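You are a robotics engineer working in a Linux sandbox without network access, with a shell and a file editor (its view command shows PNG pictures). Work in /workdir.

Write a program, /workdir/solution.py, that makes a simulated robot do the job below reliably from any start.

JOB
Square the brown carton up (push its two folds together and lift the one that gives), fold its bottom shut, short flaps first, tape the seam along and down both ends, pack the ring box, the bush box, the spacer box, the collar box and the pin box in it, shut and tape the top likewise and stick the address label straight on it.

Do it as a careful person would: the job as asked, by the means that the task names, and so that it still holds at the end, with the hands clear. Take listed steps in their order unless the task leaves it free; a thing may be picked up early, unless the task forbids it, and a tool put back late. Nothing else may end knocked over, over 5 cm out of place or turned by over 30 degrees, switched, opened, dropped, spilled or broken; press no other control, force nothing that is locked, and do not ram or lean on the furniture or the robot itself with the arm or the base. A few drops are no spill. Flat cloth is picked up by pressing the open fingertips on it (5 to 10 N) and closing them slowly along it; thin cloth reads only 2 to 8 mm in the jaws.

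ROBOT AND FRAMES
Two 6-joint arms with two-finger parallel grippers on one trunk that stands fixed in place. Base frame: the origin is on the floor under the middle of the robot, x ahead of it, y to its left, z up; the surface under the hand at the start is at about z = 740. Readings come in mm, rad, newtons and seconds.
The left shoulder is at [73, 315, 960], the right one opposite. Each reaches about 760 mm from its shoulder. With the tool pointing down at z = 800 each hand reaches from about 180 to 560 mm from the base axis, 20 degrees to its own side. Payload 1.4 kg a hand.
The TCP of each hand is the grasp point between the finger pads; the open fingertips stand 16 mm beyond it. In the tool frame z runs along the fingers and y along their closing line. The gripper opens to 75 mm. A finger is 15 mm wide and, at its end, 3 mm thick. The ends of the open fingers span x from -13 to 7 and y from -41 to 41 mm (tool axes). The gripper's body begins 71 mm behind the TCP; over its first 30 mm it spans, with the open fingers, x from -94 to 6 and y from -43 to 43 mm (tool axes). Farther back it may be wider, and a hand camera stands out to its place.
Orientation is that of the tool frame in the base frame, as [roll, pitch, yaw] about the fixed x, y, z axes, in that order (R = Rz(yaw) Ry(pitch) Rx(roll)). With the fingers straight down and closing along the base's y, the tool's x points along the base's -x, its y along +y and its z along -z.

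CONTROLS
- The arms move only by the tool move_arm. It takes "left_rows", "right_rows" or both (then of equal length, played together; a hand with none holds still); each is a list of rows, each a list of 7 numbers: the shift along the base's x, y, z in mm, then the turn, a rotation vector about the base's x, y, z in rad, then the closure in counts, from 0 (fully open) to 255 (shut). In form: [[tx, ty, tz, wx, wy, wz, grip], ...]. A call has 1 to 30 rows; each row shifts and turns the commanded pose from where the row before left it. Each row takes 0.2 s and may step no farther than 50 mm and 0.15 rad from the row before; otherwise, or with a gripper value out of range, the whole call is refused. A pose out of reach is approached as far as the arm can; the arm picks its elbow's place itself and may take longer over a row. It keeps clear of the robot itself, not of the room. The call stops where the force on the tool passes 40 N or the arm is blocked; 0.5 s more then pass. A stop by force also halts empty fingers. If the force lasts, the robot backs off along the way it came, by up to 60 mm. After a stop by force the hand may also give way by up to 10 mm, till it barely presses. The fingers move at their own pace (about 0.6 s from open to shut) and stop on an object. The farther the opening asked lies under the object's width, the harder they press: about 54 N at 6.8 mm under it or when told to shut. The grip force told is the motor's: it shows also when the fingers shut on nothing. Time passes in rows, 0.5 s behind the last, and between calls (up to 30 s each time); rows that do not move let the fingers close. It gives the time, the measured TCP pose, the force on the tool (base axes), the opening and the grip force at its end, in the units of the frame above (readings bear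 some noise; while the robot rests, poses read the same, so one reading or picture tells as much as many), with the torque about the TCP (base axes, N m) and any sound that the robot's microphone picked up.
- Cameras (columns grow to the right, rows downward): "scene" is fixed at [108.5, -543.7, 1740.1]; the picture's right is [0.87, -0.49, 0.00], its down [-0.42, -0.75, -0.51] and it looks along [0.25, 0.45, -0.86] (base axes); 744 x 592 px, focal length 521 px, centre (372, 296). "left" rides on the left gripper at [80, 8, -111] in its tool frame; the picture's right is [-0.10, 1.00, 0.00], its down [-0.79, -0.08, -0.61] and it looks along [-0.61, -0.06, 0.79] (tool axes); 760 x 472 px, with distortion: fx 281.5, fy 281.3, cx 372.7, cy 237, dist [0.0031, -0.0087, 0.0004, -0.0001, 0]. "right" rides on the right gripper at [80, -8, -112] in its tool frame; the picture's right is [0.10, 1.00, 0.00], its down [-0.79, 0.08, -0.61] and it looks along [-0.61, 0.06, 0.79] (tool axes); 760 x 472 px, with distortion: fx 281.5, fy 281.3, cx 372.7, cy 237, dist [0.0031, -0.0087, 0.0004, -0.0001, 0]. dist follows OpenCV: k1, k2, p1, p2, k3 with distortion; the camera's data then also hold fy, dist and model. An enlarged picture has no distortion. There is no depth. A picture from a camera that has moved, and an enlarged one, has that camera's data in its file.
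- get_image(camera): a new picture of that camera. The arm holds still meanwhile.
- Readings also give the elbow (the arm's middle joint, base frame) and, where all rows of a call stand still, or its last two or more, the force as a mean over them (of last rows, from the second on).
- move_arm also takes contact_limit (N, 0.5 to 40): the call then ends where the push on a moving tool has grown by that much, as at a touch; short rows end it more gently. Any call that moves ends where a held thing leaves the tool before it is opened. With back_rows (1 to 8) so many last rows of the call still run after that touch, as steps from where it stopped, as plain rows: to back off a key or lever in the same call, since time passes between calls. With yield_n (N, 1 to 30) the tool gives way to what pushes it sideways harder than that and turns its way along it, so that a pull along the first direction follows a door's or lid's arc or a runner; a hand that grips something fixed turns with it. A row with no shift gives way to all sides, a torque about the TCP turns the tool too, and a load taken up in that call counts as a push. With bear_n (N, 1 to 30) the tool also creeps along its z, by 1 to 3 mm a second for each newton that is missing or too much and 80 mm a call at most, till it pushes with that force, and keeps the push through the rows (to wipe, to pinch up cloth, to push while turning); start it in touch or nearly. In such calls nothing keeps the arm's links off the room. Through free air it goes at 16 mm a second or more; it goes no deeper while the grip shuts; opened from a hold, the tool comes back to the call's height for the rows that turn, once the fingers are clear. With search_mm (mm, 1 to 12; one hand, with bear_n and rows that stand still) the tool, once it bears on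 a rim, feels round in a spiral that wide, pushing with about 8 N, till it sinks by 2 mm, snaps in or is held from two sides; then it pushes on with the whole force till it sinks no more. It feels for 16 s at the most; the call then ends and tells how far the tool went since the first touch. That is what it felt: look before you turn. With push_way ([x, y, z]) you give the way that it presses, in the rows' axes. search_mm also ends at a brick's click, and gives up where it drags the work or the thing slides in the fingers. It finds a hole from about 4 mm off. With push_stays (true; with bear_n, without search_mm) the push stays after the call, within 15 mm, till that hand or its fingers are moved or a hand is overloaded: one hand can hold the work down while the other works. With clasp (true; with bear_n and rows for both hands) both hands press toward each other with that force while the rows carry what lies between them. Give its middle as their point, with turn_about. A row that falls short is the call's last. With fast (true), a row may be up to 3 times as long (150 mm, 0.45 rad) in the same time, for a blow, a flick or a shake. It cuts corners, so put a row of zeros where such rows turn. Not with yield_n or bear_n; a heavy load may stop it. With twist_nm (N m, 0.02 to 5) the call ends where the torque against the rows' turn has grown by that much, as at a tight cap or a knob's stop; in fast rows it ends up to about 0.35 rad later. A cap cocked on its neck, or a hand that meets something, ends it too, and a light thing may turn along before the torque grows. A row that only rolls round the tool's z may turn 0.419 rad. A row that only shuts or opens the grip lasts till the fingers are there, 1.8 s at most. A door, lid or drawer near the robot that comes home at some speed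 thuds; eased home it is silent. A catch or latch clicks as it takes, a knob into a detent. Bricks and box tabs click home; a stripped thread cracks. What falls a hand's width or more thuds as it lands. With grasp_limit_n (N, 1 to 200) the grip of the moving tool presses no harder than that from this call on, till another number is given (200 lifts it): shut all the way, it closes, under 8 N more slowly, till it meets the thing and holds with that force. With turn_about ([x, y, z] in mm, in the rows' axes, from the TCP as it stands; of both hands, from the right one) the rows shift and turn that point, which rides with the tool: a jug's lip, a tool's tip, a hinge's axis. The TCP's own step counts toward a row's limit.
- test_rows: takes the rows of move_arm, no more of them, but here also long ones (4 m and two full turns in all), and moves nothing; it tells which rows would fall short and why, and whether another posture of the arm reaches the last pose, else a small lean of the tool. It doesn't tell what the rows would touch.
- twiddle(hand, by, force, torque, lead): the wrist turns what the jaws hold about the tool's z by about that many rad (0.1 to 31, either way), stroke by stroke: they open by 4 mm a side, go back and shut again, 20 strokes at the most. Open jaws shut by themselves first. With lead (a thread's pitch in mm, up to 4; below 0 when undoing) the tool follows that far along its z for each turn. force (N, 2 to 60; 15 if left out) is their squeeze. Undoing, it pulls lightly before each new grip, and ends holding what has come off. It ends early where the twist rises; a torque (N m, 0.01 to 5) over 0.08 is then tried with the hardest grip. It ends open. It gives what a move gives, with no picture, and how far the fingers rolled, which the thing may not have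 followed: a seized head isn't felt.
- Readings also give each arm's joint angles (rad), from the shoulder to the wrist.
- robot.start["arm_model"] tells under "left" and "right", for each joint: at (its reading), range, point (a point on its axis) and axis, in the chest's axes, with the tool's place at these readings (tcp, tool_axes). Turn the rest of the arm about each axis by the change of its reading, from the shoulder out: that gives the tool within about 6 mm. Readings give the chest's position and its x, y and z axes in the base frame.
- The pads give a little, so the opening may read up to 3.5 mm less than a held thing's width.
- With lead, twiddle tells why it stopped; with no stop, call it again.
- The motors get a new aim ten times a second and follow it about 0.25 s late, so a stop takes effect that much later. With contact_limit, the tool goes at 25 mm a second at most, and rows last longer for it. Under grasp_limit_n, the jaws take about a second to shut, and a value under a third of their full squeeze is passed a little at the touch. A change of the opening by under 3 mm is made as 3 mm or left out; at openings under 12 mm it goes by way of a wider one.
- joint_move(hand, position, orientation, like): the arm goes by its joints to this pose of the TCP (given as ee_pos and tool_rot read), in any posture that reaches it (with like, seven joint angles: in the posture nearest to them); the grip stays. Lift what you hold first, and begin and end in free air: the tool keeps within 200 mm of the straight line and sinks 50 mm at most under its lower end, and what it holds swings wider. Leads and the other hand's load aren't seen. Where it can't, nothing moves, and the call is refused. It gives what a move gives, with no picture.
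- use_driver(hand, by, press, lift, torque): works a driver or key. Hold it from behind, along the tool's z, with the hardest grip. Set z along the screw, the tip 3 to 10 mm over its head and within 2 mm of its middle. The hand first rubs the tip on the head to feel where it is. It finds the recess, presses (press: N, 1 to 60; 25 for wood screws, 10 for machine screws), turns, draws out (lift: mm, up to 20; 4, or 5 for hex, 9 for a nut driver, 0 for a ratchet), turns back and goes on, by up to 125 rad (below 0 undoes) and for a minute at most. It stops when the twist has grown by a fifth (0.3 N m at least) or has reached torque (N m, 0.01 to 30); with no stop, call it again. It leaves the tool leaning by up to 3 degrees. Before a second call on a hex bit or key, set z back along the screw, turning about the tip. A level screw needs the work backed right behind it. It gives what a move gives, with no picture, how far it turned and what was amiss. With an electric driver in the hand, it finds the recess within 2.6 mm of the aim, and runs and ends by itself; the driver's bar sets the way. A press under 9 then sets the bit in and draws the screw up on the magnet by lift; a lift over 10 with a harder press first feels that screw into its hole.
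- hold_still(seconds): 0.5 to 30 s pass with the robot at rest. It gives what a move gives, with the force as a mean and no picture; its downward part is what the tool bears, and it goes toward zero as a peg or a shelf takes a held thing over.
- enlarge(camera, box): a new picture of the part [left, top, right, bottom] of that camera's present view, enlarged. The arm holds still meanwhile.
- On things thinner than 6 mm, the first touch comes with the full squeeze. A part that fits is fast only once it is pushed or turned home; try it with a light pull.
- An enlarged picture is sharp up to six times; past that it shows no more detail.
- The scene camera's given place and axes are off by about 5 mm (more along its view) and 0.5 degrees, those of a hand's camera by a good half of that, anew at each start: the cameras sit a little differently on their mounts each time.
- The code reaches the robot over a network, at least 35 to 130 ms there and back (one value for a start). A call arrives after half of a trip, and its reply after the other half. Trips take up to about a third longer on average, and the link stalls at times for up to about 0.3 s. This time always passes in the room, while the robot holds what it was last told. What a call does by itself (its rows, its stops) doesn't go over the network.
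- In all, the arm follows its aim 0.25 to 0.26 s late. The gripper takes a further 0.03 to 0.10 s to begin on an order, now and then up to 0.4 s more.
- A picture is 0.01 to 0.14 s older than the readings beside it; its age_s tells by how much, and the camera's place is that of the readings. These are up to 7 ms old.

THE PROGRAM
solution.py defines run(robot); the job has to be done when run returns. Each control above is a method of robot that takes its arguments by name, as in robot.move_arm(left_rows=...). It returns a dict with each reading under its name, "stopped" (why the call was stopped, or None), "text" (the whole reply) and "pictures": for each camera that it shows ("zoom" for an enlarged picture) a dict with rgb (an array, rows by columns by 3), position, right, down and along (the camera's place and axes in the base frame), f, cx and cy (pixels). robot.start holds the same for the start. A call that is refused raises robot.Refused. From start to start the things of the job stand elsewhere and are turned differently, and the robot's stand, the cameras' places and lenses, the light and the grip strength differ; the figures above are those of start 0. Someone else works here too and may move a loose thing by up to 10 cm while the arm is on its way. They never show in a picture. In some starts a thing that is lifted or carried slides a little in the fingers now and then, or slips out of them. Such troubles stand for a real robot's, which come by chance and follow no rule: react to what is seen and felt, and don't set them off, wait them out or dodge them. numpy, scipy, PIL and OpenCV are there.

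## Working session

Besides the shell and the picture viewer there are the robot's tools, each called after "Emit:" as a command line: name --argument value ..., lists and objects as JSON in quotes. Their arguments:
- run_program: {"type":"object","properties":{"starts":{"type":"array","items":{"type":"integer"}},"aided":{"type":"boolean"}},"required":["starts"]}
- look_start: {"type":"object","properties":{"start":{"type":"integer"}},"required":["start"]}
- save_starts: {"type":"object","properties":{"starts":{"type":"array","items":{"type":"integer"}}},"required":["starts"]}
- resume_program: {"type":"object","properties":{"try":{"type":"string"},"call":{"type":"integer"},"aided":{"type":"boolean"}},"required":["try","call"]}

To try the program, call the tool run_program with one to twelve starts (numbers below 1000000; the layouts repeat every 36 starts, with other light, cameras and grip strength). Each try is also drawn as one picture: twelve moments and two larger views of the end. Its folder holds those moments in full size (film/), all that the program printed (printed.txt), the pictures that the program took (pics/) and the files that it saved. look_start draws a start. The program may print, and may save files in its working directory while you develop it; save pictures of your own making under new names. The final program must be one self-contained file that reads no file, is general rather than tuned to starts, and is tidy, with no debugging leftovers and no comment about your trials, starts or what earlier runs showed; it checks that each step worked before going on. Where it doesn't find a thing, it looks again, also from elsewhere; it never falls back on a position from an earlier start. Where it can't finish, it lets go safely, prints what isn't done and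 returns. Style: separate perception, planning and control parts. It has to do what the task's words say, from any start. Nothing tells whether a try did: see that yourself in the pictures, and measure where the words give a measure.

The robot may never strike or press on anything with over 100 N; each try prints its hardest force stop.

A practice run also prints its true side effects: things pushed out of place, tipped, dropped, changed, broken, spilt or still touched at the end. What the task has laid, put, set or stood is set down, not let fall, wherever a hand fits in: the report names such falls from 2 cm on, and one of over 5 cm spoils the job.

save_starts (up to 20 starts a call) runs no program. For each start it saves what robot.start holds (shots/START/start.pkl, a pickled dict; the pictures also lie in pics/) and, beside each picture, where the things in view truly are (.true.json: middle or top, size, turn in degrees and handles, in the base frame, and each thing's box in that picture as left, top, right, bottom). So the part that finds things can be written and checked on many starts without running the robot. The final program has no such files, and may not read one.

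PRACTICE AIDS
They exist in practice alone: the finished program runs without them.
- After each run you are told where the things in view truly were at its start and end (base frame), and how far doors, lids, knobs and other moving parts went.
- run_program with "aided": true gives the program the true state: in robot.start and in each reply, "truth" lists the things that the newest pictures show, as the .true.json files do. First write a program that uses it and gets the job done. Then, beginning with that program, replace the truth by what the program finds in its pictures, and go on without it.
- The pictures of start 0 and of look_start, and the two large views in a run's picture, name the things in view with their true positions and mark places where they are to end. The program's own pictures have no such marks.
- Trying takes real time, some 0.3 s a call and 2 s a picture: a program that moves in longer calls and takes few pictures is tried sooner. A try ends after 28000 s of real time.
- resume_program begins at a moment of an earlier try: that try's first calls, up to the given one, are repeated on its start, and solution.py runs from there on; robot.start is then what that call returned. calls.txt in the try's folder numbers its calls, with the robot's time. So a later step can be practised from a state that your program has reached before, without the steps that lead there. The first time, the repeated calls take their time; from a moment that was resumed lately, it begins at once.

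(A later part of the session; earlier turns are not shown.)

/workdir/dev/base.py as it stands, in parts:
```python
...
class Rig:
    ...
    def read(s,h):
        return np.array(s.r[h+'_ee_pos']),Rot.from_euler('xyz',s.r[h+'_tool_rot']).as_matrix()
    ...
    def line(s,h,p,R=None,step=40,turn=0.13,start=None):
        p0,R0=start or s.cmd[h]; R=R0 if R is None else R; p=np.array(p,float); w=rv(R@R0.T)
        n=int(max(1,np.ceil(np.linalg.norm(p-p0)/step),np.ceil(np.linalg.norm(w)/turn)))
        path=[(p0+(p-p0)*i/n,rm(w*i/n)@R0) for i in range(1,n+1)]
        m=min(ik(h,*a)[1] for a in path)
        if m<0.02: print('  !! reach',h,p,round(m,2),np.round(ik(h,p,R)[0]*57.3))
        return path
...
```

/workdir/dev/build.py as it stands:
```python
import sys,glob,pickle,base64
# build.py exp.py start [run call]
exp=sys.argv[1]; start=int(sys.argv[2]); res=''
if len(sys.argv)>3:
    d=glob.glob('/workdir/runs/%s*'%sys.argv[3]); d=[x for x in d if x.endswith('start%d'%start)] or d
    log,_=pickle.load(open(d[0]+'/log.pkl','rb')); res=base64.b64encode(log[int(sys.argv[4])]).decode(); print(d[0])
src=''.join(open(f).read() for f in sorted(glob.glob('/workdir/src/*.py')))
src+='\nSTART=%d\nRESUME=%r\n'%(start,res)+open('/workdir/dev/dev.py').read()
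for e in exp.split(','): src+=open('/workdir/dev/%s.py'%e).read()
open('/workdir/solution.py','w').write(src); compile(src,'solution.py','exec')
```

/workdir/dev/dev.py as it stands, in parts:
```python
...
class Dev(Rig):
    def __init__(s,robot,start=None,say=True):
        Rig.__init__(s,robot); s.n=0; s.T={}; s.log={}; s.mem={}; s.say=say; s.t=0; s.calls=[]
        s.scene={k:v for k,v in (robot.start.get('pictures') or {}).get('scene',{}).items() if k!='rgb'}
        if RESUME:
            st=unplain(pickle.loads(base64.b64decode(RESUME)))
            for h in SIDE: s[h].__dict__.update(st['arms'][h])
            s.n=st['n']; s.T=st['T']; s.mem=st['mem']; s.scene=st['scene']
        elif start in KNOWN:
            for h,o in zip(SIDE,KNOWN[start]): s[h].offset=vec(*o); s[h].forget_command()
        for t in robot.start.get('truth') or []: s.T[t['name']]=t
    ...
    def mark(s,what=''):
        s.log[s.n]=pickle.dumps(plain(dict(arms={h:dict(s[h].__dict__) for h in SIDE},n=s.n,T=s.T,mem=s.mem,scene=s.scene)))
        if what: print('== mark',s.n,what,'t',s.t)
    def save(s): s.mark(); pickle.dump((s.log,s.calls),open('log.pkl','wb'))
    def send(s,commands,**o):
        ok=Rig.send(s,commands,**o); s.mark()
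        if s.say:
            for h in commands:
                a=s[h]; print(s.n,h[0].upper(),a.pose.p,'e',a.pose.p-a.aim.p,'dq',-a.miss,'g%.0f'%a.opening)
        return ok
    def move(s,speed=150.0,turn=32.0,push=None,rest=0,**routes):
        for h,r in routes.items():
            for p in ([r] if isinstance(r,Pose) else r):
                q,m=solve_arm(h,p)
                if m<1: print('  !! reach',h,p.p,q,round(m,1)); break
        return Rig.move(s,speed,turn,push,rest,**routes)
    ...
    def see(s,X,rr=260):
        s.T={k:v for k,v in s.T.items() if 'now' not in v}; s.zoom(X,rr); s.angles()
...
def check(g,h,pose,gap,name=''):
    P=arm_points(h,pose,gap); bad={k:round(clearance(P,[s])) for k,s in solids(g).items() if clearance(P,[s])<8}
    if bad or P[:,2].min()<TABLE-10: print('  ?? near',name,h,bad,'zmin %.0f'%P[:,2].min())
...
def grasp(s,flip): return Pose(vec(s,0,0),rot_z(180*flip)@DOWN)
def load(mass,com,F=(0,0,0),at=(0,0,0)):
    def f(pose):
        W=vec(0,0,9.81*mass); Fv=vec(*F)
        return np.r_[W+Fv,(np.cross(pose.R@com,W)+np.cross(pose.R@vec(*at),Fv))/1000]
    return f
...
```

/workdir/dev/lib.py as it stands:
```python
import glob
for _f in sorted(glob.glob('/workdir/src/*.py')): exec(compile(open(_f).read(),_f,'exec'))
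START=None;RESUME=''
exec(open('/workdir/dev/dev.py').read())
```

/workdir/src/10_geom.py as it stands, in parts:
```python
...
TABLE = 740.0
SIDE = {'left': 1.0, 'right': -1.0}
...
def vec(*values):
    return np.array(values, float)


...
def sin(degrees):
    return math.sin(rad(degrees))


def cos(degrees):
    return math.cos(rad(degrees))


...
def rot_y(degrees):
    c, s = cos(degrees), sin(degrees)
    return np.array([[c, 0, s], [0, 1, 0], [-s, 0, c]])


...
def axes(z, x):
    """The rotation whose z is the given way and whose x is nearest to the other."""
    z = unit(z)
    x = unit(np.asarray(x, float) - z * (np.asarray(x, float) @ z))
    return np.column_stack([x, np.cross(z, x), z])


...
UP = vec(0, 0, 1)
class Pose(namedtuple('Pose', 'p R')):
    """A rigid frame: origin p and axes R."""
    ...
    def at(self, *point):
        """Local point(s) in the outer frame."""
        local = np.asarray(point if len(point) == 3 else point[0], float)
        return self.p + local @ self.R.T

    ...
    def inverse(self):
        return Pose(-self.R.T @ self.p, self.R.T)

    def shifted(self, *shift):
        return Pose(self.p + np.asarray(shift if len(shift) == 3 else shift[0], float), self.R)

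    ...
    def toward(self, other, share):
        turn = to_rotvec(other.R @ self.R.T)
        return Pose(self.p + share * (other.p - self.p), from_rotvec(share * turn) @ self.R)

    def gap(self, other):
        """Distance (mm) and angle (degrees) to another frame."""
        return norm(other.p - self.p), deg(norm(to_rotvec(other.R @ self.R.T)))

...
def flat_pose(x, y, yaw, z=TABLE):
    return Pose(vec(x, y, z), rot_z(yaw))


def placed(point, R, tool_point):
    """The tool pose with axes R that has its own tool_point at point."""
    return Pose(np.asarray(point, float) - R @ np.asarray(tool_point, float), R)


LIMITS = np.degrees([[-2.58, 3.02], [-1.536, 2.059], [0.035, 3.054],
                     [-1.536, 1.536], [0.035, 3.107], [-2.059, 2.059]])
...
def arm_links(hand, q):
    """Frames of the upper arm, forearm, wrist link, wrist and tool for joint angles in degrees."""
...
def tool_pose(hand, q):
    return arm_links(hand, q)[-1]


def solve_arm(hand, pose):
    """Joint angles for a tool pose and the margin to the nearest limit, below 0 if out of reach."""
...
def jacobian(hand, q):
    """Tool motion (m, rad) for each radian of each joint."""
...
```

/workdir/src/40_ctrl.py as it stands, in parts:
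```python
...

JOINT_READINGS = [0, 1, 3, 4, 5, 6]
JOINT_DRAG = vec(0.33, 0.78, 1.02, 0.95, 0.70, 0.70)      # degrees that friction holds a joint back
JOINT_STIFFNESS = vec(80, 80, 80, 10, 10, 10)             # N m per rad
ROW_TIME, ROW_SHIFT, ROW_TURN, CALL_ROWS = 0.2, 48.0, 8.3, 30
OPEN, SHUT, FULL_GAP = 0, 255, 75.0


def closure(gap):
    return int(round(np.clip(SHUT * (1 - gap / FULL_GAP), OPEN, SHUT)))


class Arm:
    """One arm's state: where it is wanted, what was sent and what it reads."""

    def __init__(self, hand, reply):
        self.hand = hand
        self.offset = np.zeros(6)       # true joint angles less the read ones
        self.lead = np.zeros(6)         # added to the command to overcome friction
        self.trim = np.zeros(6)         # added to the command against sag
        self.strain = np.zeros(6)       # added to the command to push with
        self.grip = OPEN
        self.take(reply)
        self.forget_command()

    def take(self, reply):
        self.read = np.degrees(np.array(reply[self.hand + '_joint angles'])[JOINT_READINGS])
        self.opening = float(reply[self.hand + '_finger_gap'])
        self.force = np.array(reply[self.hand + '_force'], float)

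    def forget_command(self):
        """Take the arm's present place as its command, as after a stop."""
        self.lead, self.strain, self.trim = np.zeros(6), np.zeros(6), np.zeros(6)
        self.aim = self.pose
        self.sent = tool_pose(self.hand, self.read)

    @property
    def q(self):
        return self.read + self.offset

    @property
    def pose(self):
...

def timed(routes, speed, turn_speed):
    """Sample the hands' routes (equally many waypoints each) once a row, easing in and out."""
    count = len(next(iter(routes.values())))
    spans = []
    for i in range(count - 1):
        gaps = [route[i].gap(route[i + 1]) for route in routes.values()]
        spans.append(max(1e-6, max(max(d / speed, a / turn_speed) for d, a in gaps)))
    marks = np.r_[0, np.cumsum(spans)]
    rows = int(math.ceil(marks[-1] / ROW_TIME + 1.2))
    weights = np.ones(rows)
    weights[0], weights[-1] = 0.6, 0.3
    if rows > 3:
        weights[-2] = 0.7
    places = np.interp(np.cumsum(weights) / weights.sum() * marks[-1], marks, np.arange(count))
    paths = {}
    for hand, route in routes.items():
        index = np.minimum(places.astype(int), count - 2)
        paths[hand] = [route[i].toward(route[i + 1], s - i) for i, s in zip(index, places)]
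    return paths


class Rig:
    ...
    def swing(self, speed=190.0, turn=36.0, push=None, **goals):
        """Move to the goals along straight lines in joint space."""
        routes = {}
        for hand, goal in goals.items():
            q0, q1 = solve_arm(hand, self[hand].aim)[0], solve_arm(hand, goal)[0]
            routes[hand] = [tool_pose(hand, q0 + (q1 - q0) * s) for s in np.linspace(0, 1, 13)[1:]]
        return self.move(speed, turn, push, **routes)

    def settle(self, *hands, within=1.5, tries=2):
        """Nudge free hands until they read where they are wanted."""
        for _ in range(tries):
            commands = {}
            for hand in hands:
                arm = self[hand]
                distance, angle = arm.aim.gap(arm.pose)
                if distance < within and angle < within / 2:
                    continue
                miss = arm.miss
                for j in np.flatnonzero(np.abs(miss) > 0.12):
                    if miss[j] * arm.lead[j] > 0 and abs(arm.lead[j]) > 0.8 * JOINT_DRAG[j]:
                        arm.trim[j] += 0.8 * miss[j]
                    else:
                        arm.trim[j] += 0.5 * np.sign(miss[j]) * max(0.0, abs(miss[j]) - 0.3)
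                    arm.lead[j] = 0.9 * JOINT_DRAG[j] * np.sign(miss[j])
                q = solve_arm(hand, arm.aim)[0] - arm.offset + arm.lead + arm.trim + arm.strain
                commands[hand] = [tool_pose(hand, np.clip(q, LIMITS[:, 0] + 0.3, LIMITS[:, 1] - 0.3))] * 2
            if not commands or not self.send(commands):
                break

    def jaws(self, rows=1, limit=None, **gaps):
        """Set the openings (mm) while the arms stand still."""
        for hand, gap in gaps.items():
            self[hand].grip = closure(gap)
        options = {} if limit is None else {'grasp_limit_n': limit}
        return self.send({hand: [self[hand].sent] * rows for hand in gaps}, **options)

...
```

Emit:
run_program --starts '[6,1,2]' --aided true

```text
start 6: the program ran to its end; ended at 167 s after 100 calls; force stops 0; side effects: none; picture: runs/024_start6/film.png
truly, at the start (base frame, mm): brown carton middle [502.0, 14.0, 742.0], turned -88.0 degrees; ring box middle [533.0, 234.0, 760.0], turned -174.0 degrees; brown carton inside top [457.0, 13.0, 828.0], turned -88.0 degrees; bush box middle [364.0, 417.0, 757.0], turned -82.0 degrees; spacer box middle [357.0, 302.0, 755.0], turned 174.0 degrees; collar box middle [513.0, 358.0, 756.0], turned 44.0 degrees; pin box middle [321.0, -524.0, 754.0], turned 103.0 degrees; address label middle [632.0, 310.0, 815.0], turned -103.0 degrees; red tape gun middle [484.0, -373.0, 769.0], turned -3.0 degrees; brown carton right bottom flap middle [417.0, -193.0, 745.0], turned to -0.0 degrees (shut 90.0, open 0.0); brown carton back bottom flap middle [412.0, -158.0, 752.0], turned to 0.0 degrees (shut 90.0, open 0.0); delivery note pad middle [530.0, 470.0, 746.0], turned -93.0 degrees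; twine spool middle [610.0, -570.0, 785.0], turned -90.0 degrees; brown carton back wall middle [506.0, -156.0, 752.0], turned to 178.0 degrees (shut 90.0, open 0.0); brown carton right top flap middle [597.0, -188.0, 745.0], turned to -0.0 degrees (shut 90.0, open 0.0)
truly, at the end (base frame, mm): brown carton middle [502.0, 14.0, 742.0], turned -88.0 degrees; ring box middle [533.0, 234.0, 760.0], turned -174.0 degrees; brown carton inside top [457.0, 13.0, 828.0], turned -88.0 degrees; bush box middle [364.0, 417.0, 757.0], turned -82.0 degrees; spacer box middle [357.0, 302.0, 755.0], turned 174.0 degrees; collar box middle [513.0, 358.0, 756.0], turned 44.0 degrees; pin box middle [321.0, -524.0, 754.0], turned 103.0 degrees; address label middle [632.0, 310.0, 815.0], turned -103.0 degrees; red tape gun middle [484.0, -373.0, 769.0], turned -3.0 degrees; brown carton right bottom flap middle [417.0, -193.0, 745.0], turned to -0.0 degrees (shut 90.0, open 0.0); brown carton back bottom flap middle [412.0, -158.0, 752.0], turned to 0.0 degrees (shut 90.0, open 0.0); brown carton right wall middle [507.0, -191.0, 745.0], turned to 2.0 degrees (shut 90.0, open 0.0); brown carton back wall middle [506.0, -156.0, 752.0], turned to 178.0 degrees (shut 90.0, open 0.0); delivery note pad middle [530.0, 470.0, 746.0], turned -93.0 degrees; brown carton left bottom flap middle [411.0, 47.0, 749.0], turned to 0.0 degrees (shut 90.0, open 0.0); label feeder middle [657.0, 305.0, 777.0], turned -103.0 degrees
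truly, parts that move: brown carton right bottom flap turns from 90 (shut) to 0 (open) degrees: -0 at the start, -0 to -0 on the way, -0 at the end; brown carton back bottom flap turns from 90 (shut) to 0 (open) degrees: 0 at the start, 0 to 0 on the way, 0 at the end; brown carton back wall turns from 90 (shut) to 0 (open) degrees: 178 at the start, 178 to 178 on the way, 178 at the end; brown carton right top flap turns from 90 (shut) to 0 (open) degrees: -0 at the start, -0 to -0 on the way, -0 at the end; brown carton back top flap turns from 90 (shut) to 0 (open) degrees: 0 at the start, 0 to 0 on the way, 0 at the end; brown carton left wall turns from 90 (shut) to 0 (open) degrees: 2 at the start, 2 to 2 on the way, 2 at the end; brown carton left top flap turns from 90 (shut) to 0 (open) degrees: 0 at the start, 0 to 0 on the way, 0 at the end; brown carton left bottom flap turns from 90 (shut) to 0 (open) degrees: 0 at the start, 0 to 0 on the way, 0 at the end

start 1: the program ran to its end; ended at 169 s after 100 calls; force stops 0; side effects: none; picture: runs/024_start1/film.png
truly, at the start (base frame, mm): brown carton middle [441.0, 65.0, 742.0], turned -90.0 degrees; ring box middle [463.0, 315.0, 760.0], turned 2.0 degrees; brown carton inside top [397.0, 65.0, 828.0], turned -90.0 degrees; bush box middle [372.0, 427.0, 757.0], turned 162.0 degrees; spacer box middle [546.0, 300.0, 755.0], turned 70.0 degrees; collar box middle [467.0, 410.0, 756.0], turned 5.0 degrees; pin box middle [531.0, -488.0, 754.0], turned 36.0 degrees; address label middle [664.0, 286.0, 815.0], turned -88.0 degrees; brown carton back bottom flap middle [347.0, -105.0, 752.0], turned to 0.0 degrees (shut 90.0, open 0.0); brown carton front bottom flap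 middle [347.0, 65.0, 742.0], turned to 0.0 degrees (shut 90.0, open 0.0); brown carton right bottom flap middle [350.0, -140.0, 745.0], turned to -0.0 degrees (shut 90.0, open 0.0); brown carton left bottom flap middle [352.0, 100.0, 749.0], turned to 0.0 degrees (shut 90.0, open 0.0); brown carton back wall middle [440.0, -105.0, 752.0], turned to 178.0 degrees (shut 90.0, open 0.0); brown carton left wall middle [441.0, 100.0, 749.0], turned to 2.0 degrees (shut 90.0, open 0.0); brown carton back top flap middle [534.0, -106.0, 752.0], turned to 0.0 degrees (shut 90.0, open 0.0); brown carton front top flap middle [535.0, 64.0, 742.0], turned to 0.0 degrees (shut 90.0, open 0.0)
truly, at the end (base frame, mm): brown carton middle [441.0, 65.0, 742.0], turned -90.0 degrees; ring box middle [463.0, 315.0, 760.0], turned 2.0 degrees; brown carton inside top [397.0, 65.0, 828.0], turned -90.0 degrees; bush box middle [372.0, 427.0, 757.0], turned 162.0 degrees; spacer box middle [546.0, 300.0, 755.0], turned 70.0 degrees; collar box middle [467.0, 410.0, 756.0], turned 5.0 degrees; pin box middle [531.0, -488.0, 754.0], turned 36.0 degrees; address label middle [664.0, 286.0, 815.0], turned -88.0 degrees; brown carton right bottom flap middle [350.0, -140.0, 745.0], turned to -0.0 degrees (shut 90.0, open 0.0); red tape gun middle [574.0, -286.0, 769.0], turned 15.0 degrees; brown carton left bottom flap middle [352.0, 100.0, 749.0], turned to 0.0 degrees (shut 90.0, open 0.0); brown carton right wall middle [440.0, -140.0, 745.0], turned to 2.0 degrees (shut 90.0, open 0.0); brown carton left wall middle [441.0, 100.0, 749.0], turned to 2.0 degrees (shut 90.0, open 0.0); brown carton back bottom flap middle [347.0, -105.0, 752.0], turned to 0.0 degrees (shut 90.0, open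 0.0); brown carton back wall middle [440.0, -105.0, 752.0], turned to 178.0 degrees (shut 90.0, open 0.0); brown carton front bottom flap middle [347.0, 65.0, 742.0], turned to 0.0 degrees (shut 90.0, open 0.0)
truly, parts that move: brown carton back bottom flap turns from 90 (shut) to 0 (open) degrees: 0 at the start, 0 to 0 on the way, 0 at the end; brown carton front bottom flap turns from 90 (shut) to 0 (open) degrees: 0 at the start, 0 to 0 on the way, 0 at the end; brown carton right bottom flap turns from 90 (shut) to 0 (open) degrees: -0 at the start, -0 to -0 on the way, -0 at the end; brown carton left bottom flap turns from 90 (shut) to 0 (open) degrees: 0 at the start, 0 to 0 on the way, 0 at the end; brown carton back wall turns from 90 (shut) to 0 (open) degrees: 178 at the start, 178 to 178 on the way, 178 at the end; brown carton left wall turns from 90 (shut) to 0 (open) degrees: 2 at the start, 2 to 2 on the way, 2 at the end; brown carton back top flap turns from 90 (shut) to 0 (open) degrees: 0 at the start, 0 to 0 on the way, 0 at the end; brown carton front top flap turns from 90 (shut) to 0 (open) degrees: 0 at the start, 0 to 0 on the way, 0 at the end

start 2: the program ran to its end; ended at 167 s after 100 calls; force stops 0; side effects: none; picture: runs/024_start2/film.png
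truly, at the start (base frame, mm): brown carton middle [464.0, -27.0, 742.0], turned -93.0 degrees; ring box middle [379.0, 353.0, 760.0], turned 102.0 degrees; brown carton inside top [420.0, -24.0, 828.0], turned -93.0 degrees; bush box middle [377.0, 196.0, 757.0], turned -134.0 degrees; spacer box middle [466.0, 216.0, 755.0], turned 0.0 degrees; collar box middle [528.0, 309.0, 756.0], turned 64.0 degrees; pin box middle [407.0, -626.0, 754.0], turned -5.0 degrees; address label middle [632.0, 243.0, 815.0], turned -83.0 degrees; brown carton back bottom flap middle [360.0, -191.0, 752.0], turned to 0.0 degrees (shut 90.0, open 0.0); brown carton front bottom flap middle [371.0, -21.0, 742.0], turned to 0.0 degrees (shut 90.0, open 0.0); brown carton left bottom flap middle [377.0, 14.0, 749.0], turned to 0.0 degrees (shut 90.0, open 0.0); brown carton back wall middle [454.0, -196.0, 752.0], turned to 178.0 degrees (shut 90.0, open 0.0); brown carton left wall middle [466.0, 8.0, 749.0], turned to 2.0 degrees (shut 90.0, open 0.0); brown carton back top flap middle [548.0, -202.0, 752.0], turned to 0.0 degrees (shut 90.0, open 0.0); brown carton front top flap middle [558.0, -32.0, 742.0], turned to 0.0 degrees (shut 90.0, open 0.0); brown carton left top flap middle [556.0, 3.0, 749.0], turned to 0.0 degrees (shut 90.0, open 0.0)
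truly, at the end (base frame, mm): brown carton middle [464.0, -27.0, 742.0], turned -93.0 degrees; ring box middle [379.0, 353.0, 760.0], turned 102.0 degrees; brown carton inside top [420.0, -24.0, 828.0], turned -93.0 degrees; bush box middle [377.0, 196.0, 757.0], turned -134.0 degrees; spacer box middle [466.0, 216.0, 755.0], turned 0.0 degrees; collar box middle [528.0, 309.0, 756.0], turned 64.0 degrees; pin box middle [407.0, -626.0, 754.0], turned -5.0 degrees; address label middle [632.0, 243.0, 815.0], turned -83.0 degrees; brown carton right bottom flap middle [362.0, -226.0, 745.0], turned to -0.0 degrees (shut 90.0, open 0.0); brown carton back bottom flap middle [360.0, -191.0, 752.0], turned to 0.0 degrees (shut 90.0, open 0.0); brown carton back wall middle [454.0, -196.0, 752.0], turned to 178.0 degrees (shut 90.0, open 0.0); brown carton back top flap middle [548.0, -202.0, 752.0], turned to 0.0 degrees (shut 90.0, open 0.0); red tape gun middle [569.0, -449.0, 769.0], turned -8.0 degrees; delivery note pad middle [530.0, 420.0, 746.0], turned -93.0 degrees; label feeder middle [658.0, 246.0, 777.0], turned -83.0 degrees; brown carton left bottom flap middle [377.0, 14.0, 749.0], turned to 0.0 degrees (shut 90.0, open 0.0)
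truly, parts that move: brown carton back bottom flap turns from 90 (shut) to 0 (open) degrees: 0 at the start, 0 to 0 on the way, 0 at the end; brown carton front bottom flap turns from 90 (shut) to 0 (open) degrees: 0 at the start, 0 to 0 on the way, 0 at the end; brown carton left bottom flap turns from 90 (shut) to 0 (open) degrees: 0 at the start, 0 to 0 on the way, 0 at the end; brown carton back wall turns from 90 (shut) to 0 (open) degrees: 178 at the start, 178 to 178 on the way, 178 at the end; brown carton left wall turns from 90 (shut) to 0 (open) degrees: 2 at the start, 2 to 2 on the way, 2 at the end; brown carton back top flap turns from 90 (shut) to 0 (open) degrees: 0 at the start, 0 to 0 on the way, 0 at the end; brown carton front top flap turns from 90 (shut) to 0 (open) degrees: 0 at the start, 0 to 0 on the way, 0 at the end; brown carton left top flap turns from 90 (shut) to 0 (open) degrees: 0 at the start, 0 to 0 on the way, 0 at the end
```

```bash
cd /workdir; cat > dev/t10.py <<'E'
exec(open('/workdir/dev/lib.py').read())
from PIL import Image,ImageDraw
np.set_printoptions(precision=2)
im=Image.new('RGB',(1800,1200),'white'); d=ImageDraw.Draw(im)
def grav(h,q):
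    up,fo,li,wr,to=arm_links(h,q)
    ms=[(1.2,up.at(0,0,132),1),(1.0,fo.at(130,0,50),2),(0.45,li.at(70,0,40),3),(0.4,wr.at(30,0,0),4),(0.75,to.at(-40,0,-80),5)]
    s=SIDE[h]; ways=[-s*UP,up.R[:,1],fo.R[:,1],li.R[:,1],s*li.R[:,2],-s*wr.R[:,0]]; pts=[vec(60,300*s,0),up.p,fo.p,li.p,wr.p,wr.p]
    return np.array([sum(np.cross((p-pts[j])/1000,vec(0,0,-9.81*m))@ways[j] for m,p,k in ms if k>=j) for j in range(6)])
for si,st in enumerate((6,1,2)):
    D=pickle.load(open(f'/workdir/runs/024_start{st}/fr.pkl','rb'))
    for h in SIDE:
        R=[x for x in D if x[0]==h]; rows=[]
        for a,b in zip(R,R[1:]): rows.append((b[1],b[3]-b[4],b[4]-a[4],grav(h,b[4]),b[3]-b[2]))
        for j in range(6):
            X=[];Y=[]
            for k,e,dq,G,dc in rows:
                col={'big':'red','small':'blue','hold':'green'}[k]
                x=j*300+150+np.clip(dq[j],-2.8,2.8)*50; y=si*400+200-e[j]*100; d.ellipse((x-2,y-2,x+2,y+2),fill=col if h=='left' else None,outline=col)
                if abs(dq[j])>0.12 and k!='hold': s=np.sign(dq[j]); X.append([s,s*abs(G[j]),G[j],1]); Y.append(e[j])
            c=np.linalg.lstsq(np.array(X)+1e-9,Y,rcond=1e-4)[0]; print(st,h[0],j+1,c,'rms %.2f'%np.std(np.array(X)@c-Y),'|G| %.1f'%np.mean(np.abs(np.array(X)[:,2])))
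            d.line((j*300,si*400+200,j*300+290,si*400+200),fill='gray'); d.line((j*300+150,si*400+100,j*300+150,si*400+300),fill='gray')
im.save('/workdir/view/a.png')
E
python3 dev/t10.py
```

```text
6 l 1 [0.36 0.   0.   0.12] rms 0.17 |G| 0.0
6 l 2 [ 0.22  0.11 -0.02  0.02] rms 0.20 |G| 5.6
6 l 3 [-0.12  0.18  0.1  -0.85] rms 0.21 |G| 6.2
6 l 4 [ 0.55  0.28 -0.19  0.27] rms 0.32 |G| 1.0
6 l 5 [ 0.67  0.11 -0.34 -0.05] rms 0.29 |G| 0.2
6 l 6 [ 0.72 -7.52  0.65  0.08] rms 0.33 |G| 0.0
6 r 1 [0.28 0.   0.   0.05] rms 0.15 |G| 0.0
6 r 2 [ 0.13  0.1   0.   -0.09] rms 0.31 |G| 6.6
6 r 3 [ 0.84  0.02  0.02 -0.53] rms 0.25 |G| 6.2
6 r 4 [ 0.2   0.57 -0.15  0.37] rms 0.45 |G| 1.2
6 r 5 [ 0.65 -0.52 -0.73  0.04] rms 0.36 |G| 0.1
6 r 6 [ 0.6  -1.34 -4.22 -0.01] rms 0.35 |G| 0.0
1 l 1 [0.33 0.   0.   0.13] rms 0.15 |G| 0.0
1 l 2 [ 0.38  0.1   0.02 -0.21] rms 0.28 |G| 5.9
1 l 3 [ 0.96 -0.    0.18 -1.34] rms 0.21 |G| 6.2
1 l 4 [ 0.52  0.3  -0.04  0.15] rms 0.36 |G| 1.0
1 l 5 [ 0.84 -0.15  0.24  0.04] rms 0.34 |G| 0.2
1 l 6 [  0.83 -11.86   4.82   0.11] rms 0.40 |G| 0.0
1 r 1 [0.28 0.   0.   0.  ] rms 0.16 |G| 0.0
1 r 2 [ 0.32  0.08  0.03 -0.2 ] rms 0.32 |G| 6.4
1 r 3 [ 0.29  0.09 -0.01 -0.34] rms 0.35 |G| 6.2
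1 r 4 [ 0.56  0.22 -0.    0.15] rms 0.63 |G| 1.2
1 r 5 [ 0.69  0.1  -0.04  0.04] rms 0.29 |G| 0.1
1 r 6 [ 0.78 -5.27  0.56 -0.07] rms 0.36 |G| 0.0
2 l 1 [0.37 0.   0.   0.17] rms 0.17 |G| 0.0
2 l 2 [ 0.31  0.09 -0.02 -0.02] rms 0.38 |G| 5.7
2 l 3 [ 0.36  0.09  0.17 -1.22] rms 0.28 |G| 6.2
2 l 4 [ 0.57  0.27 -0.28  0.27] rms 0.42 |G| 1.0
2 l 5 [ 0.54  0.83 -0.53 -0.02] rms 0.34 |G| 0.2
2 l 6 [ 0.76 -5.3   2.47  0.13] rms 0.37 |G| 0.0
2 r 1 [0.3  0.   0.   0.06] rms 0.17 |G| 0.0
2 r 2 [ 0.28  0.08  0.05 -0.43] rms 0.42 |G| 6.6
2 r 3 [ 0.63  0.04 -0.03 -0.19] rms 0.40 |G| 6.2
2 r 4 [ 0.25  0.44 -0.06  0.3 ] rms 0.50 |G| 1.2
2 r 5 [ 0.72  0.2  -0.46  0.07] rms 0.29 |G| 0.1
2 r 6 [ 0.77 -1.56  1.74 -0.05] rms 0.35 |G| 0.0
```

View /workdir/view/a.png

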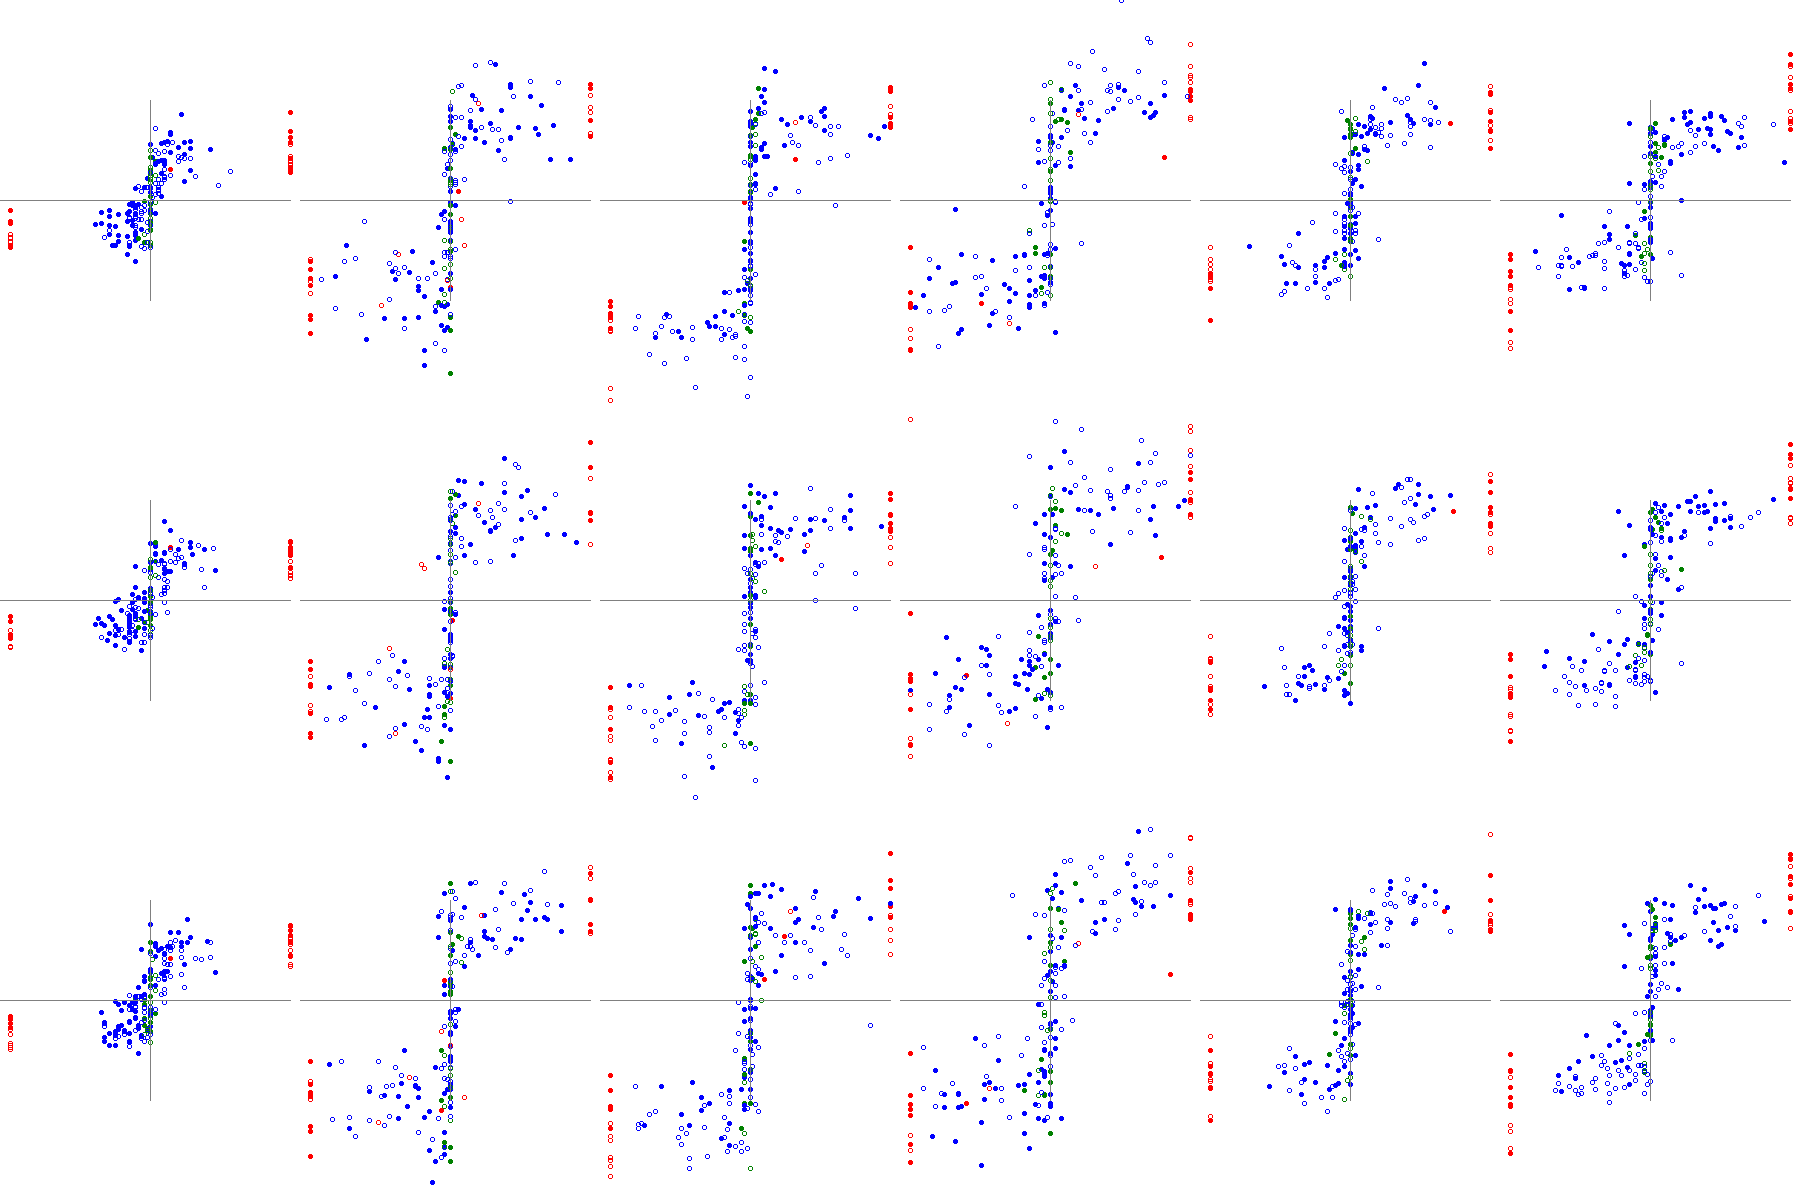

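```bash
cd /workdir; python3 - <<'E'
s=open('src/40_ctrl.py').read()
a=s.index('JOINT_READINGS'); b=s.index('def timed')
s=s[:a]+'''JOINT_READINGS = [0, 1, 3, 4, 5, 6]
JOINT_STIFFNESS = vec(80, 80, 80, 10, 10, 10)             # N m per rad
JOINT_DRAG = vec(0.33, 0.27, 0.35, 0.50, 0.72, 0.75)      # degrees that friction holds a joint back ...
DRAG_BY_LOAD = vec(0.09, 0.095, 0.09, 0.33, 0.33, 0.33)   # ... and more for each N m that it bears
JOINT_SAG = vec(0.05, -0.08, -0.28, 0.1, 0, 0)
LINK_WEIGHTS = ((11.8, (0, 0, 132)), (9.8, (130, 0, 50)), (4.4, (70, 0, 40)), (3.9, (30, 0, 0)), (7.4, (-40, 0, -80)))
ROW_TIME, ROW_SHIFT, ROW_TURN, CALL_ROWS = 0.2, 48.0, 8.3, 30
OPEN, SHUT, FULL_GAP = 0, 255, 75.0


def closure(gap):
    return int(round(np.clip(SHUT * (1 - gap / FULL_GAP), OPEN, SHUT)))


def wrench(pose, force, tool_point):
    """Force and torque about the TCP for a force that the tool exerts at one of its points."""
    return np.r_[force, np.cross(pose.R @ np.asarray(tool_point, float), force) / 1000]


def weight_torques(hand, q):
    """What the arm's own weight asks of the shoulder, elbow and wrist."""
    links = arm_links(hand, q)
    way = links[0].R[:, 0] * cos(q[1]) + links[0].R[:, 2] * sin(q[1])
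    torques = np.zeros(6)
    for j in range(3):
        torques[j + 1] = -sum(weight * (link.at(middle) - links[j].p) @ way
                              for link, (weight, middle) in list(zip(links, LINK_WEIGHTS))[j:]) / 1000
    return torques


class Arm:
    """One arm's state: where it is wanted, what was sent and what it reads."""

    def __init__(self, hand, reply):
        self.hand = hand
        self.offset = np.zeros(6)       # true joint angles less the read ones
        self.lead = np.zeros(6)         # added to the command to overcome friction
        self.torque = np.zeros(6)       # what the joints are asked to exert on the world
        self.load = None                # weight and its middle (tool frame) of what is carried
        self.grip = OPEN
        self.take(reply)
        self.forget_command()

    def take(self, reply):
        self.read = np.degrees(np.array(reply[self.hand + '_joint angles'])[JOINT_READINGS])
        self.opening = float(reply[self.hand + '_finger_gap'])
        self.force = np.array(reply[self.hand + '_force'], float)

    def forget_command(self):
        """Take the arm's present place as its command, as after a stop."""
        self.lead, self.torque = np.zeros(6), np.zeros(6)
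        self.aim = self.pose
        self.sent = tool_pose(self.hand, self.read)

    @property
    def q(self):
        return self.read + self.offset

    @property
    def pose(self):
        return tool_pose(self.hand, self.q)

    @property
    def miss(self):
        """Joint angles still missing to the aim."""
        return solve_arm(self.hand, self.aim)[0] - self.q

    def drag(self, q):
        return JOINT_DRAG + DRAG_BY_LOAD * np.abs(weight_torques(self.hand, q) + self.torque)

    def command(self, q):
        q = q - self.offset + JOINT_SAG + self.lead + np.degrees(self.torque / JOINT_STIFFNESS)
        return tool_pose(self.hand, np.clip(q, LIMITS[:, 0] + 0.3, LIMITS[:, 1] - 0.3))

    def commands(self, path, push):
        """Poses to send so that the tool truly follows path while exerting push(pose)."""
        before = solve_arm(self.hand, self.aim)[0]
        before -= np.clip(self.miss, -0.6, 0.6)
        torque, out = self.torque, []
        for i, pose in enumerate(path):
            q = solve_arm(self.hand, pose)[0]
            asked = push(pose) if push else np.zeros(6)
            if self.load:
                asked = asked + wrench(pose, self.load[0] * UP, self.load[1])
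            share = min(1.0, (i + 1) / min(3, len(path)))
            self.torque = torque + share * (jacobian(self.hand, q).T @ asked - torque)
            drag = 0.95 * self.drag(q)
            self.lead = np.clip(self.lead + 5 * (q - before), -drag, drag)
            out.append(self.command(q))
            before = q
        self.aim = path[-1]
        return out

    def nudges(self):
        """Poses to send that ease each joint up to its aim."""
        q, miss = solve_arm(self.hand, self.aim)[0], self.miss
        drag, way = self.drag(q), np.sign(miss)
        short = way * self.lead > 0.7 * drag
        lead = np.where(short, self.lead + 0.9 * miss, 0.85 * drag * way)
        lead = np.clip(np.where(np.abs(miss) > 0.15, lead, self.lead), -3.5, 3.5)
        start, out = self.lead, []
        for share in (0.55, 0.8, 0.93, 1.0):
            self.lead = start + share * (lead - start)
            out.append(self.command(q))
        return out


'''+s[b:]
a=s.index('    def settle'); b=s.index('    def jaws')
s=s[:a]+'''    def settle(self, *hands, within=1.5, tries=2):
        """Nudge free hands until they read where they are wanted."""
        for _ in range(tries):
            gaps = {hand: self[hand].aim.gap(self[hand].pose) for hand in hands}
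            commands = {hand: self[hand].nudges() for hand, (distance, angle) in gaps.items()
                        if distance > within or angle > within / 2}
            if not commands or not self.send(commands):
                break

'''+s[b:]
open('src/40_ctrl.py','w').write(s)
s=open('dev/dev.py').read()
s=s.replace("for h in SIDE: s[h].__dict__.update(st['arms'][h])","""for h in SIDE:
                s[h].__dict__.update(st['arms'][h])""")
open('dev/dev.py','w').write(s)
E
cat > dev/t11.py <<'E'
exec(open('/workdir/dev/lib.py').read())
print(weight_torques('left',vec(0,40,90,50,90,0)))
def clasp(h,C,p0,beta,x,z,inner):
    s=SIDE[h]; m=vec(cos(p0),0,-sin(p0)); zt=cos(beta)*vec(0,-s,0)+sin(beta)*m
    xt=(-m if inner else m)
    return C@placed((x,s*124,z),axes(zt,xt),(0,0,16))
for inner in (0,1):
  for beta in (25,35):
    for p0 in (5,15,25,35):
      out=[]
      for x0,x1 in ((410,410),(450,400),(450,360)):
        for z0,z1,cx,cz in ((828,877,0,35),(877,828,-35,0),(828,795,0,35)):
            ms=[]
            for a in np.linspace(0,90,7):
                C=Pose(vec(x0+(x1-x0)*a/90,0,z0+(z1-z0)*a/90+55*sin(2*a)),rot_y(a))
                ms.append(min(solve_arm(h,clasp(h,C,p0,beta,cx,cz,inner))[1] for h in SIDE))
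            out.append((round(ms[0]),round(min(ms[1:])),))
      print(inner,beta,p0,out)
E
python3 dev/t11.py
```

```text
[  0.  -10.3  -5.   -0.1   0.    0. ]
0 25 5 [(-27, 14), (-35, 7), (-27, 9), (-16, 19), (-22, 15), (-16, 15), (-16, 18), (-22, 13), (-16, 14)]
0 25 15 [(-10, 21), (-15, 11), (-10, 20), (0, 22), (-4, 18), (0, 22), (0, 22), (-4, 17), (0, 22)]
0 25 25 [(10, 13), (8, 17), (10, 22), (18, 16), (16, 21), (18, 22), (18, 21), (16, 21), (18, 21)]
0 25 35 [(20, -2), (12, 9), (20, 10), (28, 1), (21, 11), (28, 13), (28, 10), (21, 19), (28, 21)]
0 35 5 [(-33, 13), (-42, 4), (-33, 8), (-21, 18), (-28, 11), (-21, 13), (-21, 17), (-28, 9), (-21, 12)]
0 35 15 [(-14, 17), (-19, 8), (-14, 16), (-3, 24), (-7, 15), (-3, 24), (-3, 23), (-7, 14), (-3, 22)]
0 35 25 [(9, 9), (4, 15), (9, 22), (17, 11), (13, 21), (17, 25), (17, 19), (13, 20), (17, 28)]
0 35 35 [(16, -8), (9, 4), (16, 5), (26, -5), (18, 6), (26, 8), (26, 5), (18, 14), (26, 18)]
1 25 5 [(-7, 22), (-13, 20), (-7, 21), (1, 22), (-4, 22), (1, 22), (1, 22), (-4, 22), (1, 22)]
1 25 15 [(8, 22), (3, 22), (8, 22), (15, 22), (11, 22), (15, 22), (15, 22), (11, 22), (15, 22)]
1 25 25 [(22, 20), (20, 22), (22, 22), (22, 22), (22, 22), (22, 22), (22, 22), (22, 22), (22, 22)]
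1 25 35 [(22, 8), (22, 17), (22, 18), (22, 10), (22, 19), (22, 20), (22, 17), (22, 22), (22, 22)]
1 35 5 [(-15, 21), (-20, 16), (-15, 17), (-6, 26), (-10, 21), (-6, 22), (-6, 25), (-10, 20), (-6, 21)]
1 35 15 [(2, 28), (-3, 20), (2, 28), (10, 28), (6, 28), (10, 28), (10, 28), (6, 26), (10, 28)]
1 35 25 [(19, 16), (16, 24), (19, 27), (26, 18), (23, 26), (26, 28), (26, 24), (23, 28), (26, 28)]
1 35 35 [(28, 3), (21, 12), (28, 13), (28, 5), (28, 14), (28, 16), (28, 13), (28, 21), (28, 24)]
```

```bash
cd /workdir; cat > dev/p1.py <<'E'
GUN_W=4.0; GUN_COM=vec(100,15,0)
def hold_gun(g,Gp): g['right'].load=(GUN_W,Gp.inverse().at(GUN_COM)) if Gp else None
def pick_gun(g,G,Gp):
    P=G@Gp; g.jaws(right=50); g.swing(right=P.shifted(0,0,110)); g.move(80,right=P.shifted(0,0,25)); g.settle('right'); g.move(50,right=P); g.settle('right'); g.jaws(3,right=0); hold_gun(g,Gp)
    g.move(80,right=P.shifted(0,0,110))
def put_gun(g,G,Gp):
    P=G@Gp; g.swing(right=P.shifted(0,0,110)); g.move(70,right=P.shifted(0,0,-1)); hold_gun(g,None); g.move(right=P); g.jaws(3,right=50); g.move(right=P.shifted(0,0,130))
def body(g):
    # centre of the walls from the truth of opposite walls
    T=g.T; a,b=vec(*T['brown carton']['centre']),vec(*T['brown carton back wall']['centre']); return (a+b)/2
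def clasp(h,C,x,z,out=0,p0=25,beta=30):
    s=SIDE[h]; m=vec(cos(p0),0,-sin(p0))
    return C@placed((x,s*(124+out),z),axes(cos(beta)*vec(0,-s,0)+sin(beta)*m,-m),(5,0,16))
def tip_over(g,C,goal,x,z,half0,half1,gap=70):
    # C: level frame at the walls' centre; goal: level frame at the centre afterwards
    g.jaws(left=gap,right=gap)
    both=lambda C,out=0:{h:clasp(h,C,x,z,out) for h in SIDE}
    for h in SIDE: check(g,h,both(C,30)[h],gap)
    g.swing(**both(C.shifted(0,0,70),50)); g.move(**both(C,30)); g.move(60,**both(C,6)); g.settle(*SIDE)
    sq={h:(lambda pose,s=s:wrench(pose,C.R@vec(0,-9*s,0.6),(5,0,16))) for h,s in SIDE.items()}
    g.move(30,push=sq,rest=2,**both(C,-1)); g.see(C.p)
    path=[]
    for a in np.linspace(0,90,10):
        F=C.toward(goal,a/90); low=max(half0*cos(a)+half1*sin(a),0)
        path.append(Pose(vec(*F.p[:2],TABLE+low+14),F.R@rot_y(a)))
    g.move(90,25,push=sq,**{h:[both(F)[h] for F in path] for h in SIDE}); g.see(C.p)
    E=Pose(goal.p,goal.R@rot_y(90))
    g.move(30,push=sq,**both(E)); g.see(C.p)
    g.move(30,rest=1,**both(E,2)); g.move(80,**both(E,35)); g.see(C.p)
    g.move(**both(E.shifted(0,0,60),70))
E
cat > dev/e25.py <<'E'
@guarded
def run(g):
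    g.move(right=g['right'].aim.shifted(0,-150,20))
    G=flat_pose(390,-385,-3,769)@Pose(vec(1,0,0),np.eye(3))
    pick_gun(g,G,grasp(10,0)); g.mem['park']=flat_pose(330,-260,-70,769); put_gun(g,g.mem['park'],grasp(10,0)); g.see(vec(400,-100,800),300); g.mark('parked')
    C=flat_pose(386,33,-3,828)
    tip_over(g,C,flat_pose(410,0,0,877),0,35,87,137); g.mark('stood')
    for k,t in g.T.items():
        if 'carton' in k: print(t)
E
python3 dev/build.py p1,e25 6 020 53
```

```text
/workdir/runs/020_start6
```

Emit:
resume_program --try "020_start6" --call 53 --aided true

```text
start 6: the program ran to its end; ended at 122 s after 33 calls; force stops 0; side effects: none; picture: runs/025_start6/film.png
truly, at the start (base frame, mm): brown carton middle [502.0, 14.0, 742.0], turned -88.0 degrees; ring box middle [533.0, 234.0, 760.0], turned -174.0 degrees; brown carton inside top [457.0, 13.0, 828.0], turned -88.0 degrees; bush box middle [364.0, 417.0, 757.0], turned -82.0 degrees; spacer box middle [357.0, 302.0, 755.0], turned 174.0 degrees; collar box middle [513.0, 358.0, 756.0], turned 44.0 degrees; pin box middle [321.0, -524.0, 754.0], turned 103.0 degrees; address label middle [632.0, 310.0, 815.0], turned -103.0 degrees; red tape gun middle [484.0, -373.0, 769.0], turned -3.0 degrees; brown carton right bottom flap middle [417.0, -193.0, 745.0], turned to -0.0 degrees (shut 90.0, open 0.0); brown carton back bottom flap middle [412.0, -158.0, 752.0], turned to 0.0 degrees (shut 90.0, open 0.0); delivery note pad middle [530.0, 470.0, 746.0], turned -93.0 degrees; twine spool middle [610.0, -570.0, 785.0], turned -90.0 degrees; brown carton back wall middle [506.0, -156.0, 752.0], turned to 178.0 degrees (shut 90.0, open 0.0); brown carton right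 top flap middle [597.0, -188.0, 745.0], turned to -0.0 degrees (shut 90.0, open 0.0)
truly, at the end (base frame, mm): brown carton middle [322.0, 2.0, 876.0], turned -89.0 degrees; ring box middle [533.0, 234.0, 760.0], turned -174.0 degrees; brown carton inside top [409.0, 3.0, 921.0], turned -89.0 degrees; spacer box middle [357.0, 302.0, 755.0], turned 174.0 degrees; collar box middle [513.0, 358.0, 756.0], turned 44.0 degrees; pin box middle [321.0, -524.0, 754.0], turned 103.0 degrees; address label middle [632.0, 310.0, 815.0], turned -103.0 degrees; brown carton left bottom flap middle [407.0, 124.0, 966.0], turned to 0.0 degrees (shut 90.0, open 0.0); brown carton right bottom flap middle [410.0, -120.0, 966.0], turned to -0.4 degrees (shut 90.0, open 0.0); brown carton right wall middle [411.0, -120.0, 876.0], turned to 88.8 degrees (shut 90.0, open 0.0); brown carton left wall middle [407.0, 124.0, 876.0], turned to 88.8 degrees (shut 90.0, open 0.0); brown carton right top flap middle [410.0, -120.0, 787.0], turned to -0.0 degrees (shut 90.0, open 0.0); brown carton left top flap middle [407.0, 123.0, 787.0], turned to 1.3 degrees (shut 90.0, open 0.0); brown carton back bottom flap middle [496.0, 1.0, 970.0], turned to 0.0 degrees (shut 90.0, open 0.0); brown carton back wall middle [496.0, 1.0, 876.0], turned to 91.2 degrees (shut 90.0, open 0.0); red tape gun middle [377.0, -340.0, 769.0], turned -70.0 degrees
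truly, parts that move: brown carton right bottom flap turns from 90 (shut) to 0 (open) degrees: -0 at the start, -0.4 to -0 on the way, -0.4 at the end; brown carton back bottom flap turns from 90 (shut) to 0 (open) degrees: 0 at the start, 0 to 0 on the way, 0 at the end; brown carton back wall turns from 90 (shut) to 0 (open) degrees: 178 at the start, 45 to 178 on the way, 91.2 at the end; brown carton right top flap turns from 90 (shut) to 0 (open) degrees: -0 at the start, -0 to -0 on the way, -0 at the end; brown carton left wall turns from 90 (shut) to 0 (open) degrees: 90.2 at the start, 81.5 to 135 on the way, 88.8 at the end; brown carton right wall turns from 90 (shut) to 0 (open) degrees: 90.2 at the start, 81.5 to 135 on the way, 88.8 at the end; brown carton left top flap turns from 90 (shut) to 0 (open) degrees: 3.7 at the start, 1.3 to 9.9 on the way, 1.3 at the end; brown carton left bottom flap turns from 90 (shut) to 0 (open) degrees: 0 at the start, 0 to 0 on the way, 0 at the end
1.  -0.7  0.8 -1.7 -1.7  1. ] g70
84 R [ 446.2 -170.2  875.8] e [-0.4  5.1 -4.5] dq [ 0.6  0.6  0.9 -1.7 -1.6  0. ] g70
   #85 bb=0 lb=0 rb=-0 lt=1 rt=-0 bw=91 lw=89 rw=89 [322.0, 2.0, 876.0] [240.0, 101.0, 4.0] -89.0 90
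  !! reach left [446.6 210.4 940.3] [-10.7  50.4  74.1  94.5  35.7  73.3] -6.5
  !! reach right [ 446.6 -210.4  940.3] [-10.7  50.4  74.1  94.5  35.7  73.3] -6.5
86 L [462.  204.4 930.5] e [15.5 -5.9 -9.9] dq [ 1.  -0.3  0.8 -9.  -1.9  0.5] g70
86 R [ 462.1 -209.   926.4] e [ 15.5   1.4 -14. ] dq [ 0.4  0.7  0.1 -8.4 -1.5 -0.8] g70
== mark 86 stood t 122.2
{'name': 'brown carton', 'centre': [322.0, 2.0, 876.0], 'size': [240.0, 101.0, 4.0], 'yaw': -89.0, 'tilt': 90, 'foot_top_z': [826.0, 927.0]}
{'name': 'brown carton inside', 'top': [409.0, 3.0, 921.0], 'size': [228.0, 158.0], 'yaw': -89.0}
{'name': 'brown carton right wall', 'centre': [411.0, -120.0, 876.0], 'moves': 'turns', 'axis': [0.0, 0.0, 1.0], 'pivot': [325.0, -118.0, 876.0], 'now': 88.8, 'shut_open': [90.0, 0.0]}
{'name': 'brown carton left wall', 'centre': [407.0, 124.0, 876.0], 'moves': 'turns', 'axis': [0.0, 0.0, 1.0], 'pivot': [492.0, 121.0, 876.0], 'now': 88.8, 'shut_open': [90.0, 0.0]}
{'name': 'brown carton left bottom flap', 'centre': [407.0, 124.0, 966.0], 'handles': [[434.0, 123.0, 1001.0]], 'moves': 'turns', 'axis': [1.0, -0.01, 0.0], 'pivot': [407.0, 124.0, 923.0], 'now': 0.0, 'shut_open': [90.0, 0.0]}
{'name': 'brown carton right bottom flap', 'centre': [410.0, -120.0, 966.0], 'handles': [[383.0, -120.0, 1001.0]], 'moves': 'turns', 'axis': [-1.0, 0.01, 0.0], 'pivot': [410.0, -120.0, 923.0], 'now': -0.4, 'shut_open': [90.0, 0.0]}
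{'name': 'brown carton right top flap', 'centre': [410.0, -120.0, 787.0], 'handles': [[410.0, -120.0, 752.0]], 'moves': 'turns', 'axis': [1.0, -0.01, 0.0], 'pivot': [410.0, -120.0, 830.0], 'now': -0.0, 'shut_open': [90.0, 0.0]}
{'name': 'brown carton left top flap', 'centre': [407.0, 123.0, 787.0], 'handles': [[407.0, 122.0, 752.0]], 'moves': 'turns', 'axis': [-1.0, 0.01, 0.0], 'pivot': [407.0, 124.0, 830.0], 'now': 1.3, 'shut_open': [90.0, 0.0]}
{'name': 'brown carton back wall', 'centre': [496.0, 1.0, 876.0], 'moves': 'turns', 'axis': [0.0, 0.0, 1.0], 'pivot': [495.0, -119.0, 876.0], 'now': 91.2, 'shut_open': [90.0, 0.0]}
{'name': 'brown carton back bottom flap', 'centre': [496.0, 1.0, 970.0], 'handles': [[496.0, -38.0, 1005.0]], 'moves': 'turns', 'axis': [0.02, -1.0, 0.0], 'pivot': [496.0, 1.0, 927.0], 'now': 0.0, 'shut_open': [90.0, 0.0]}
```

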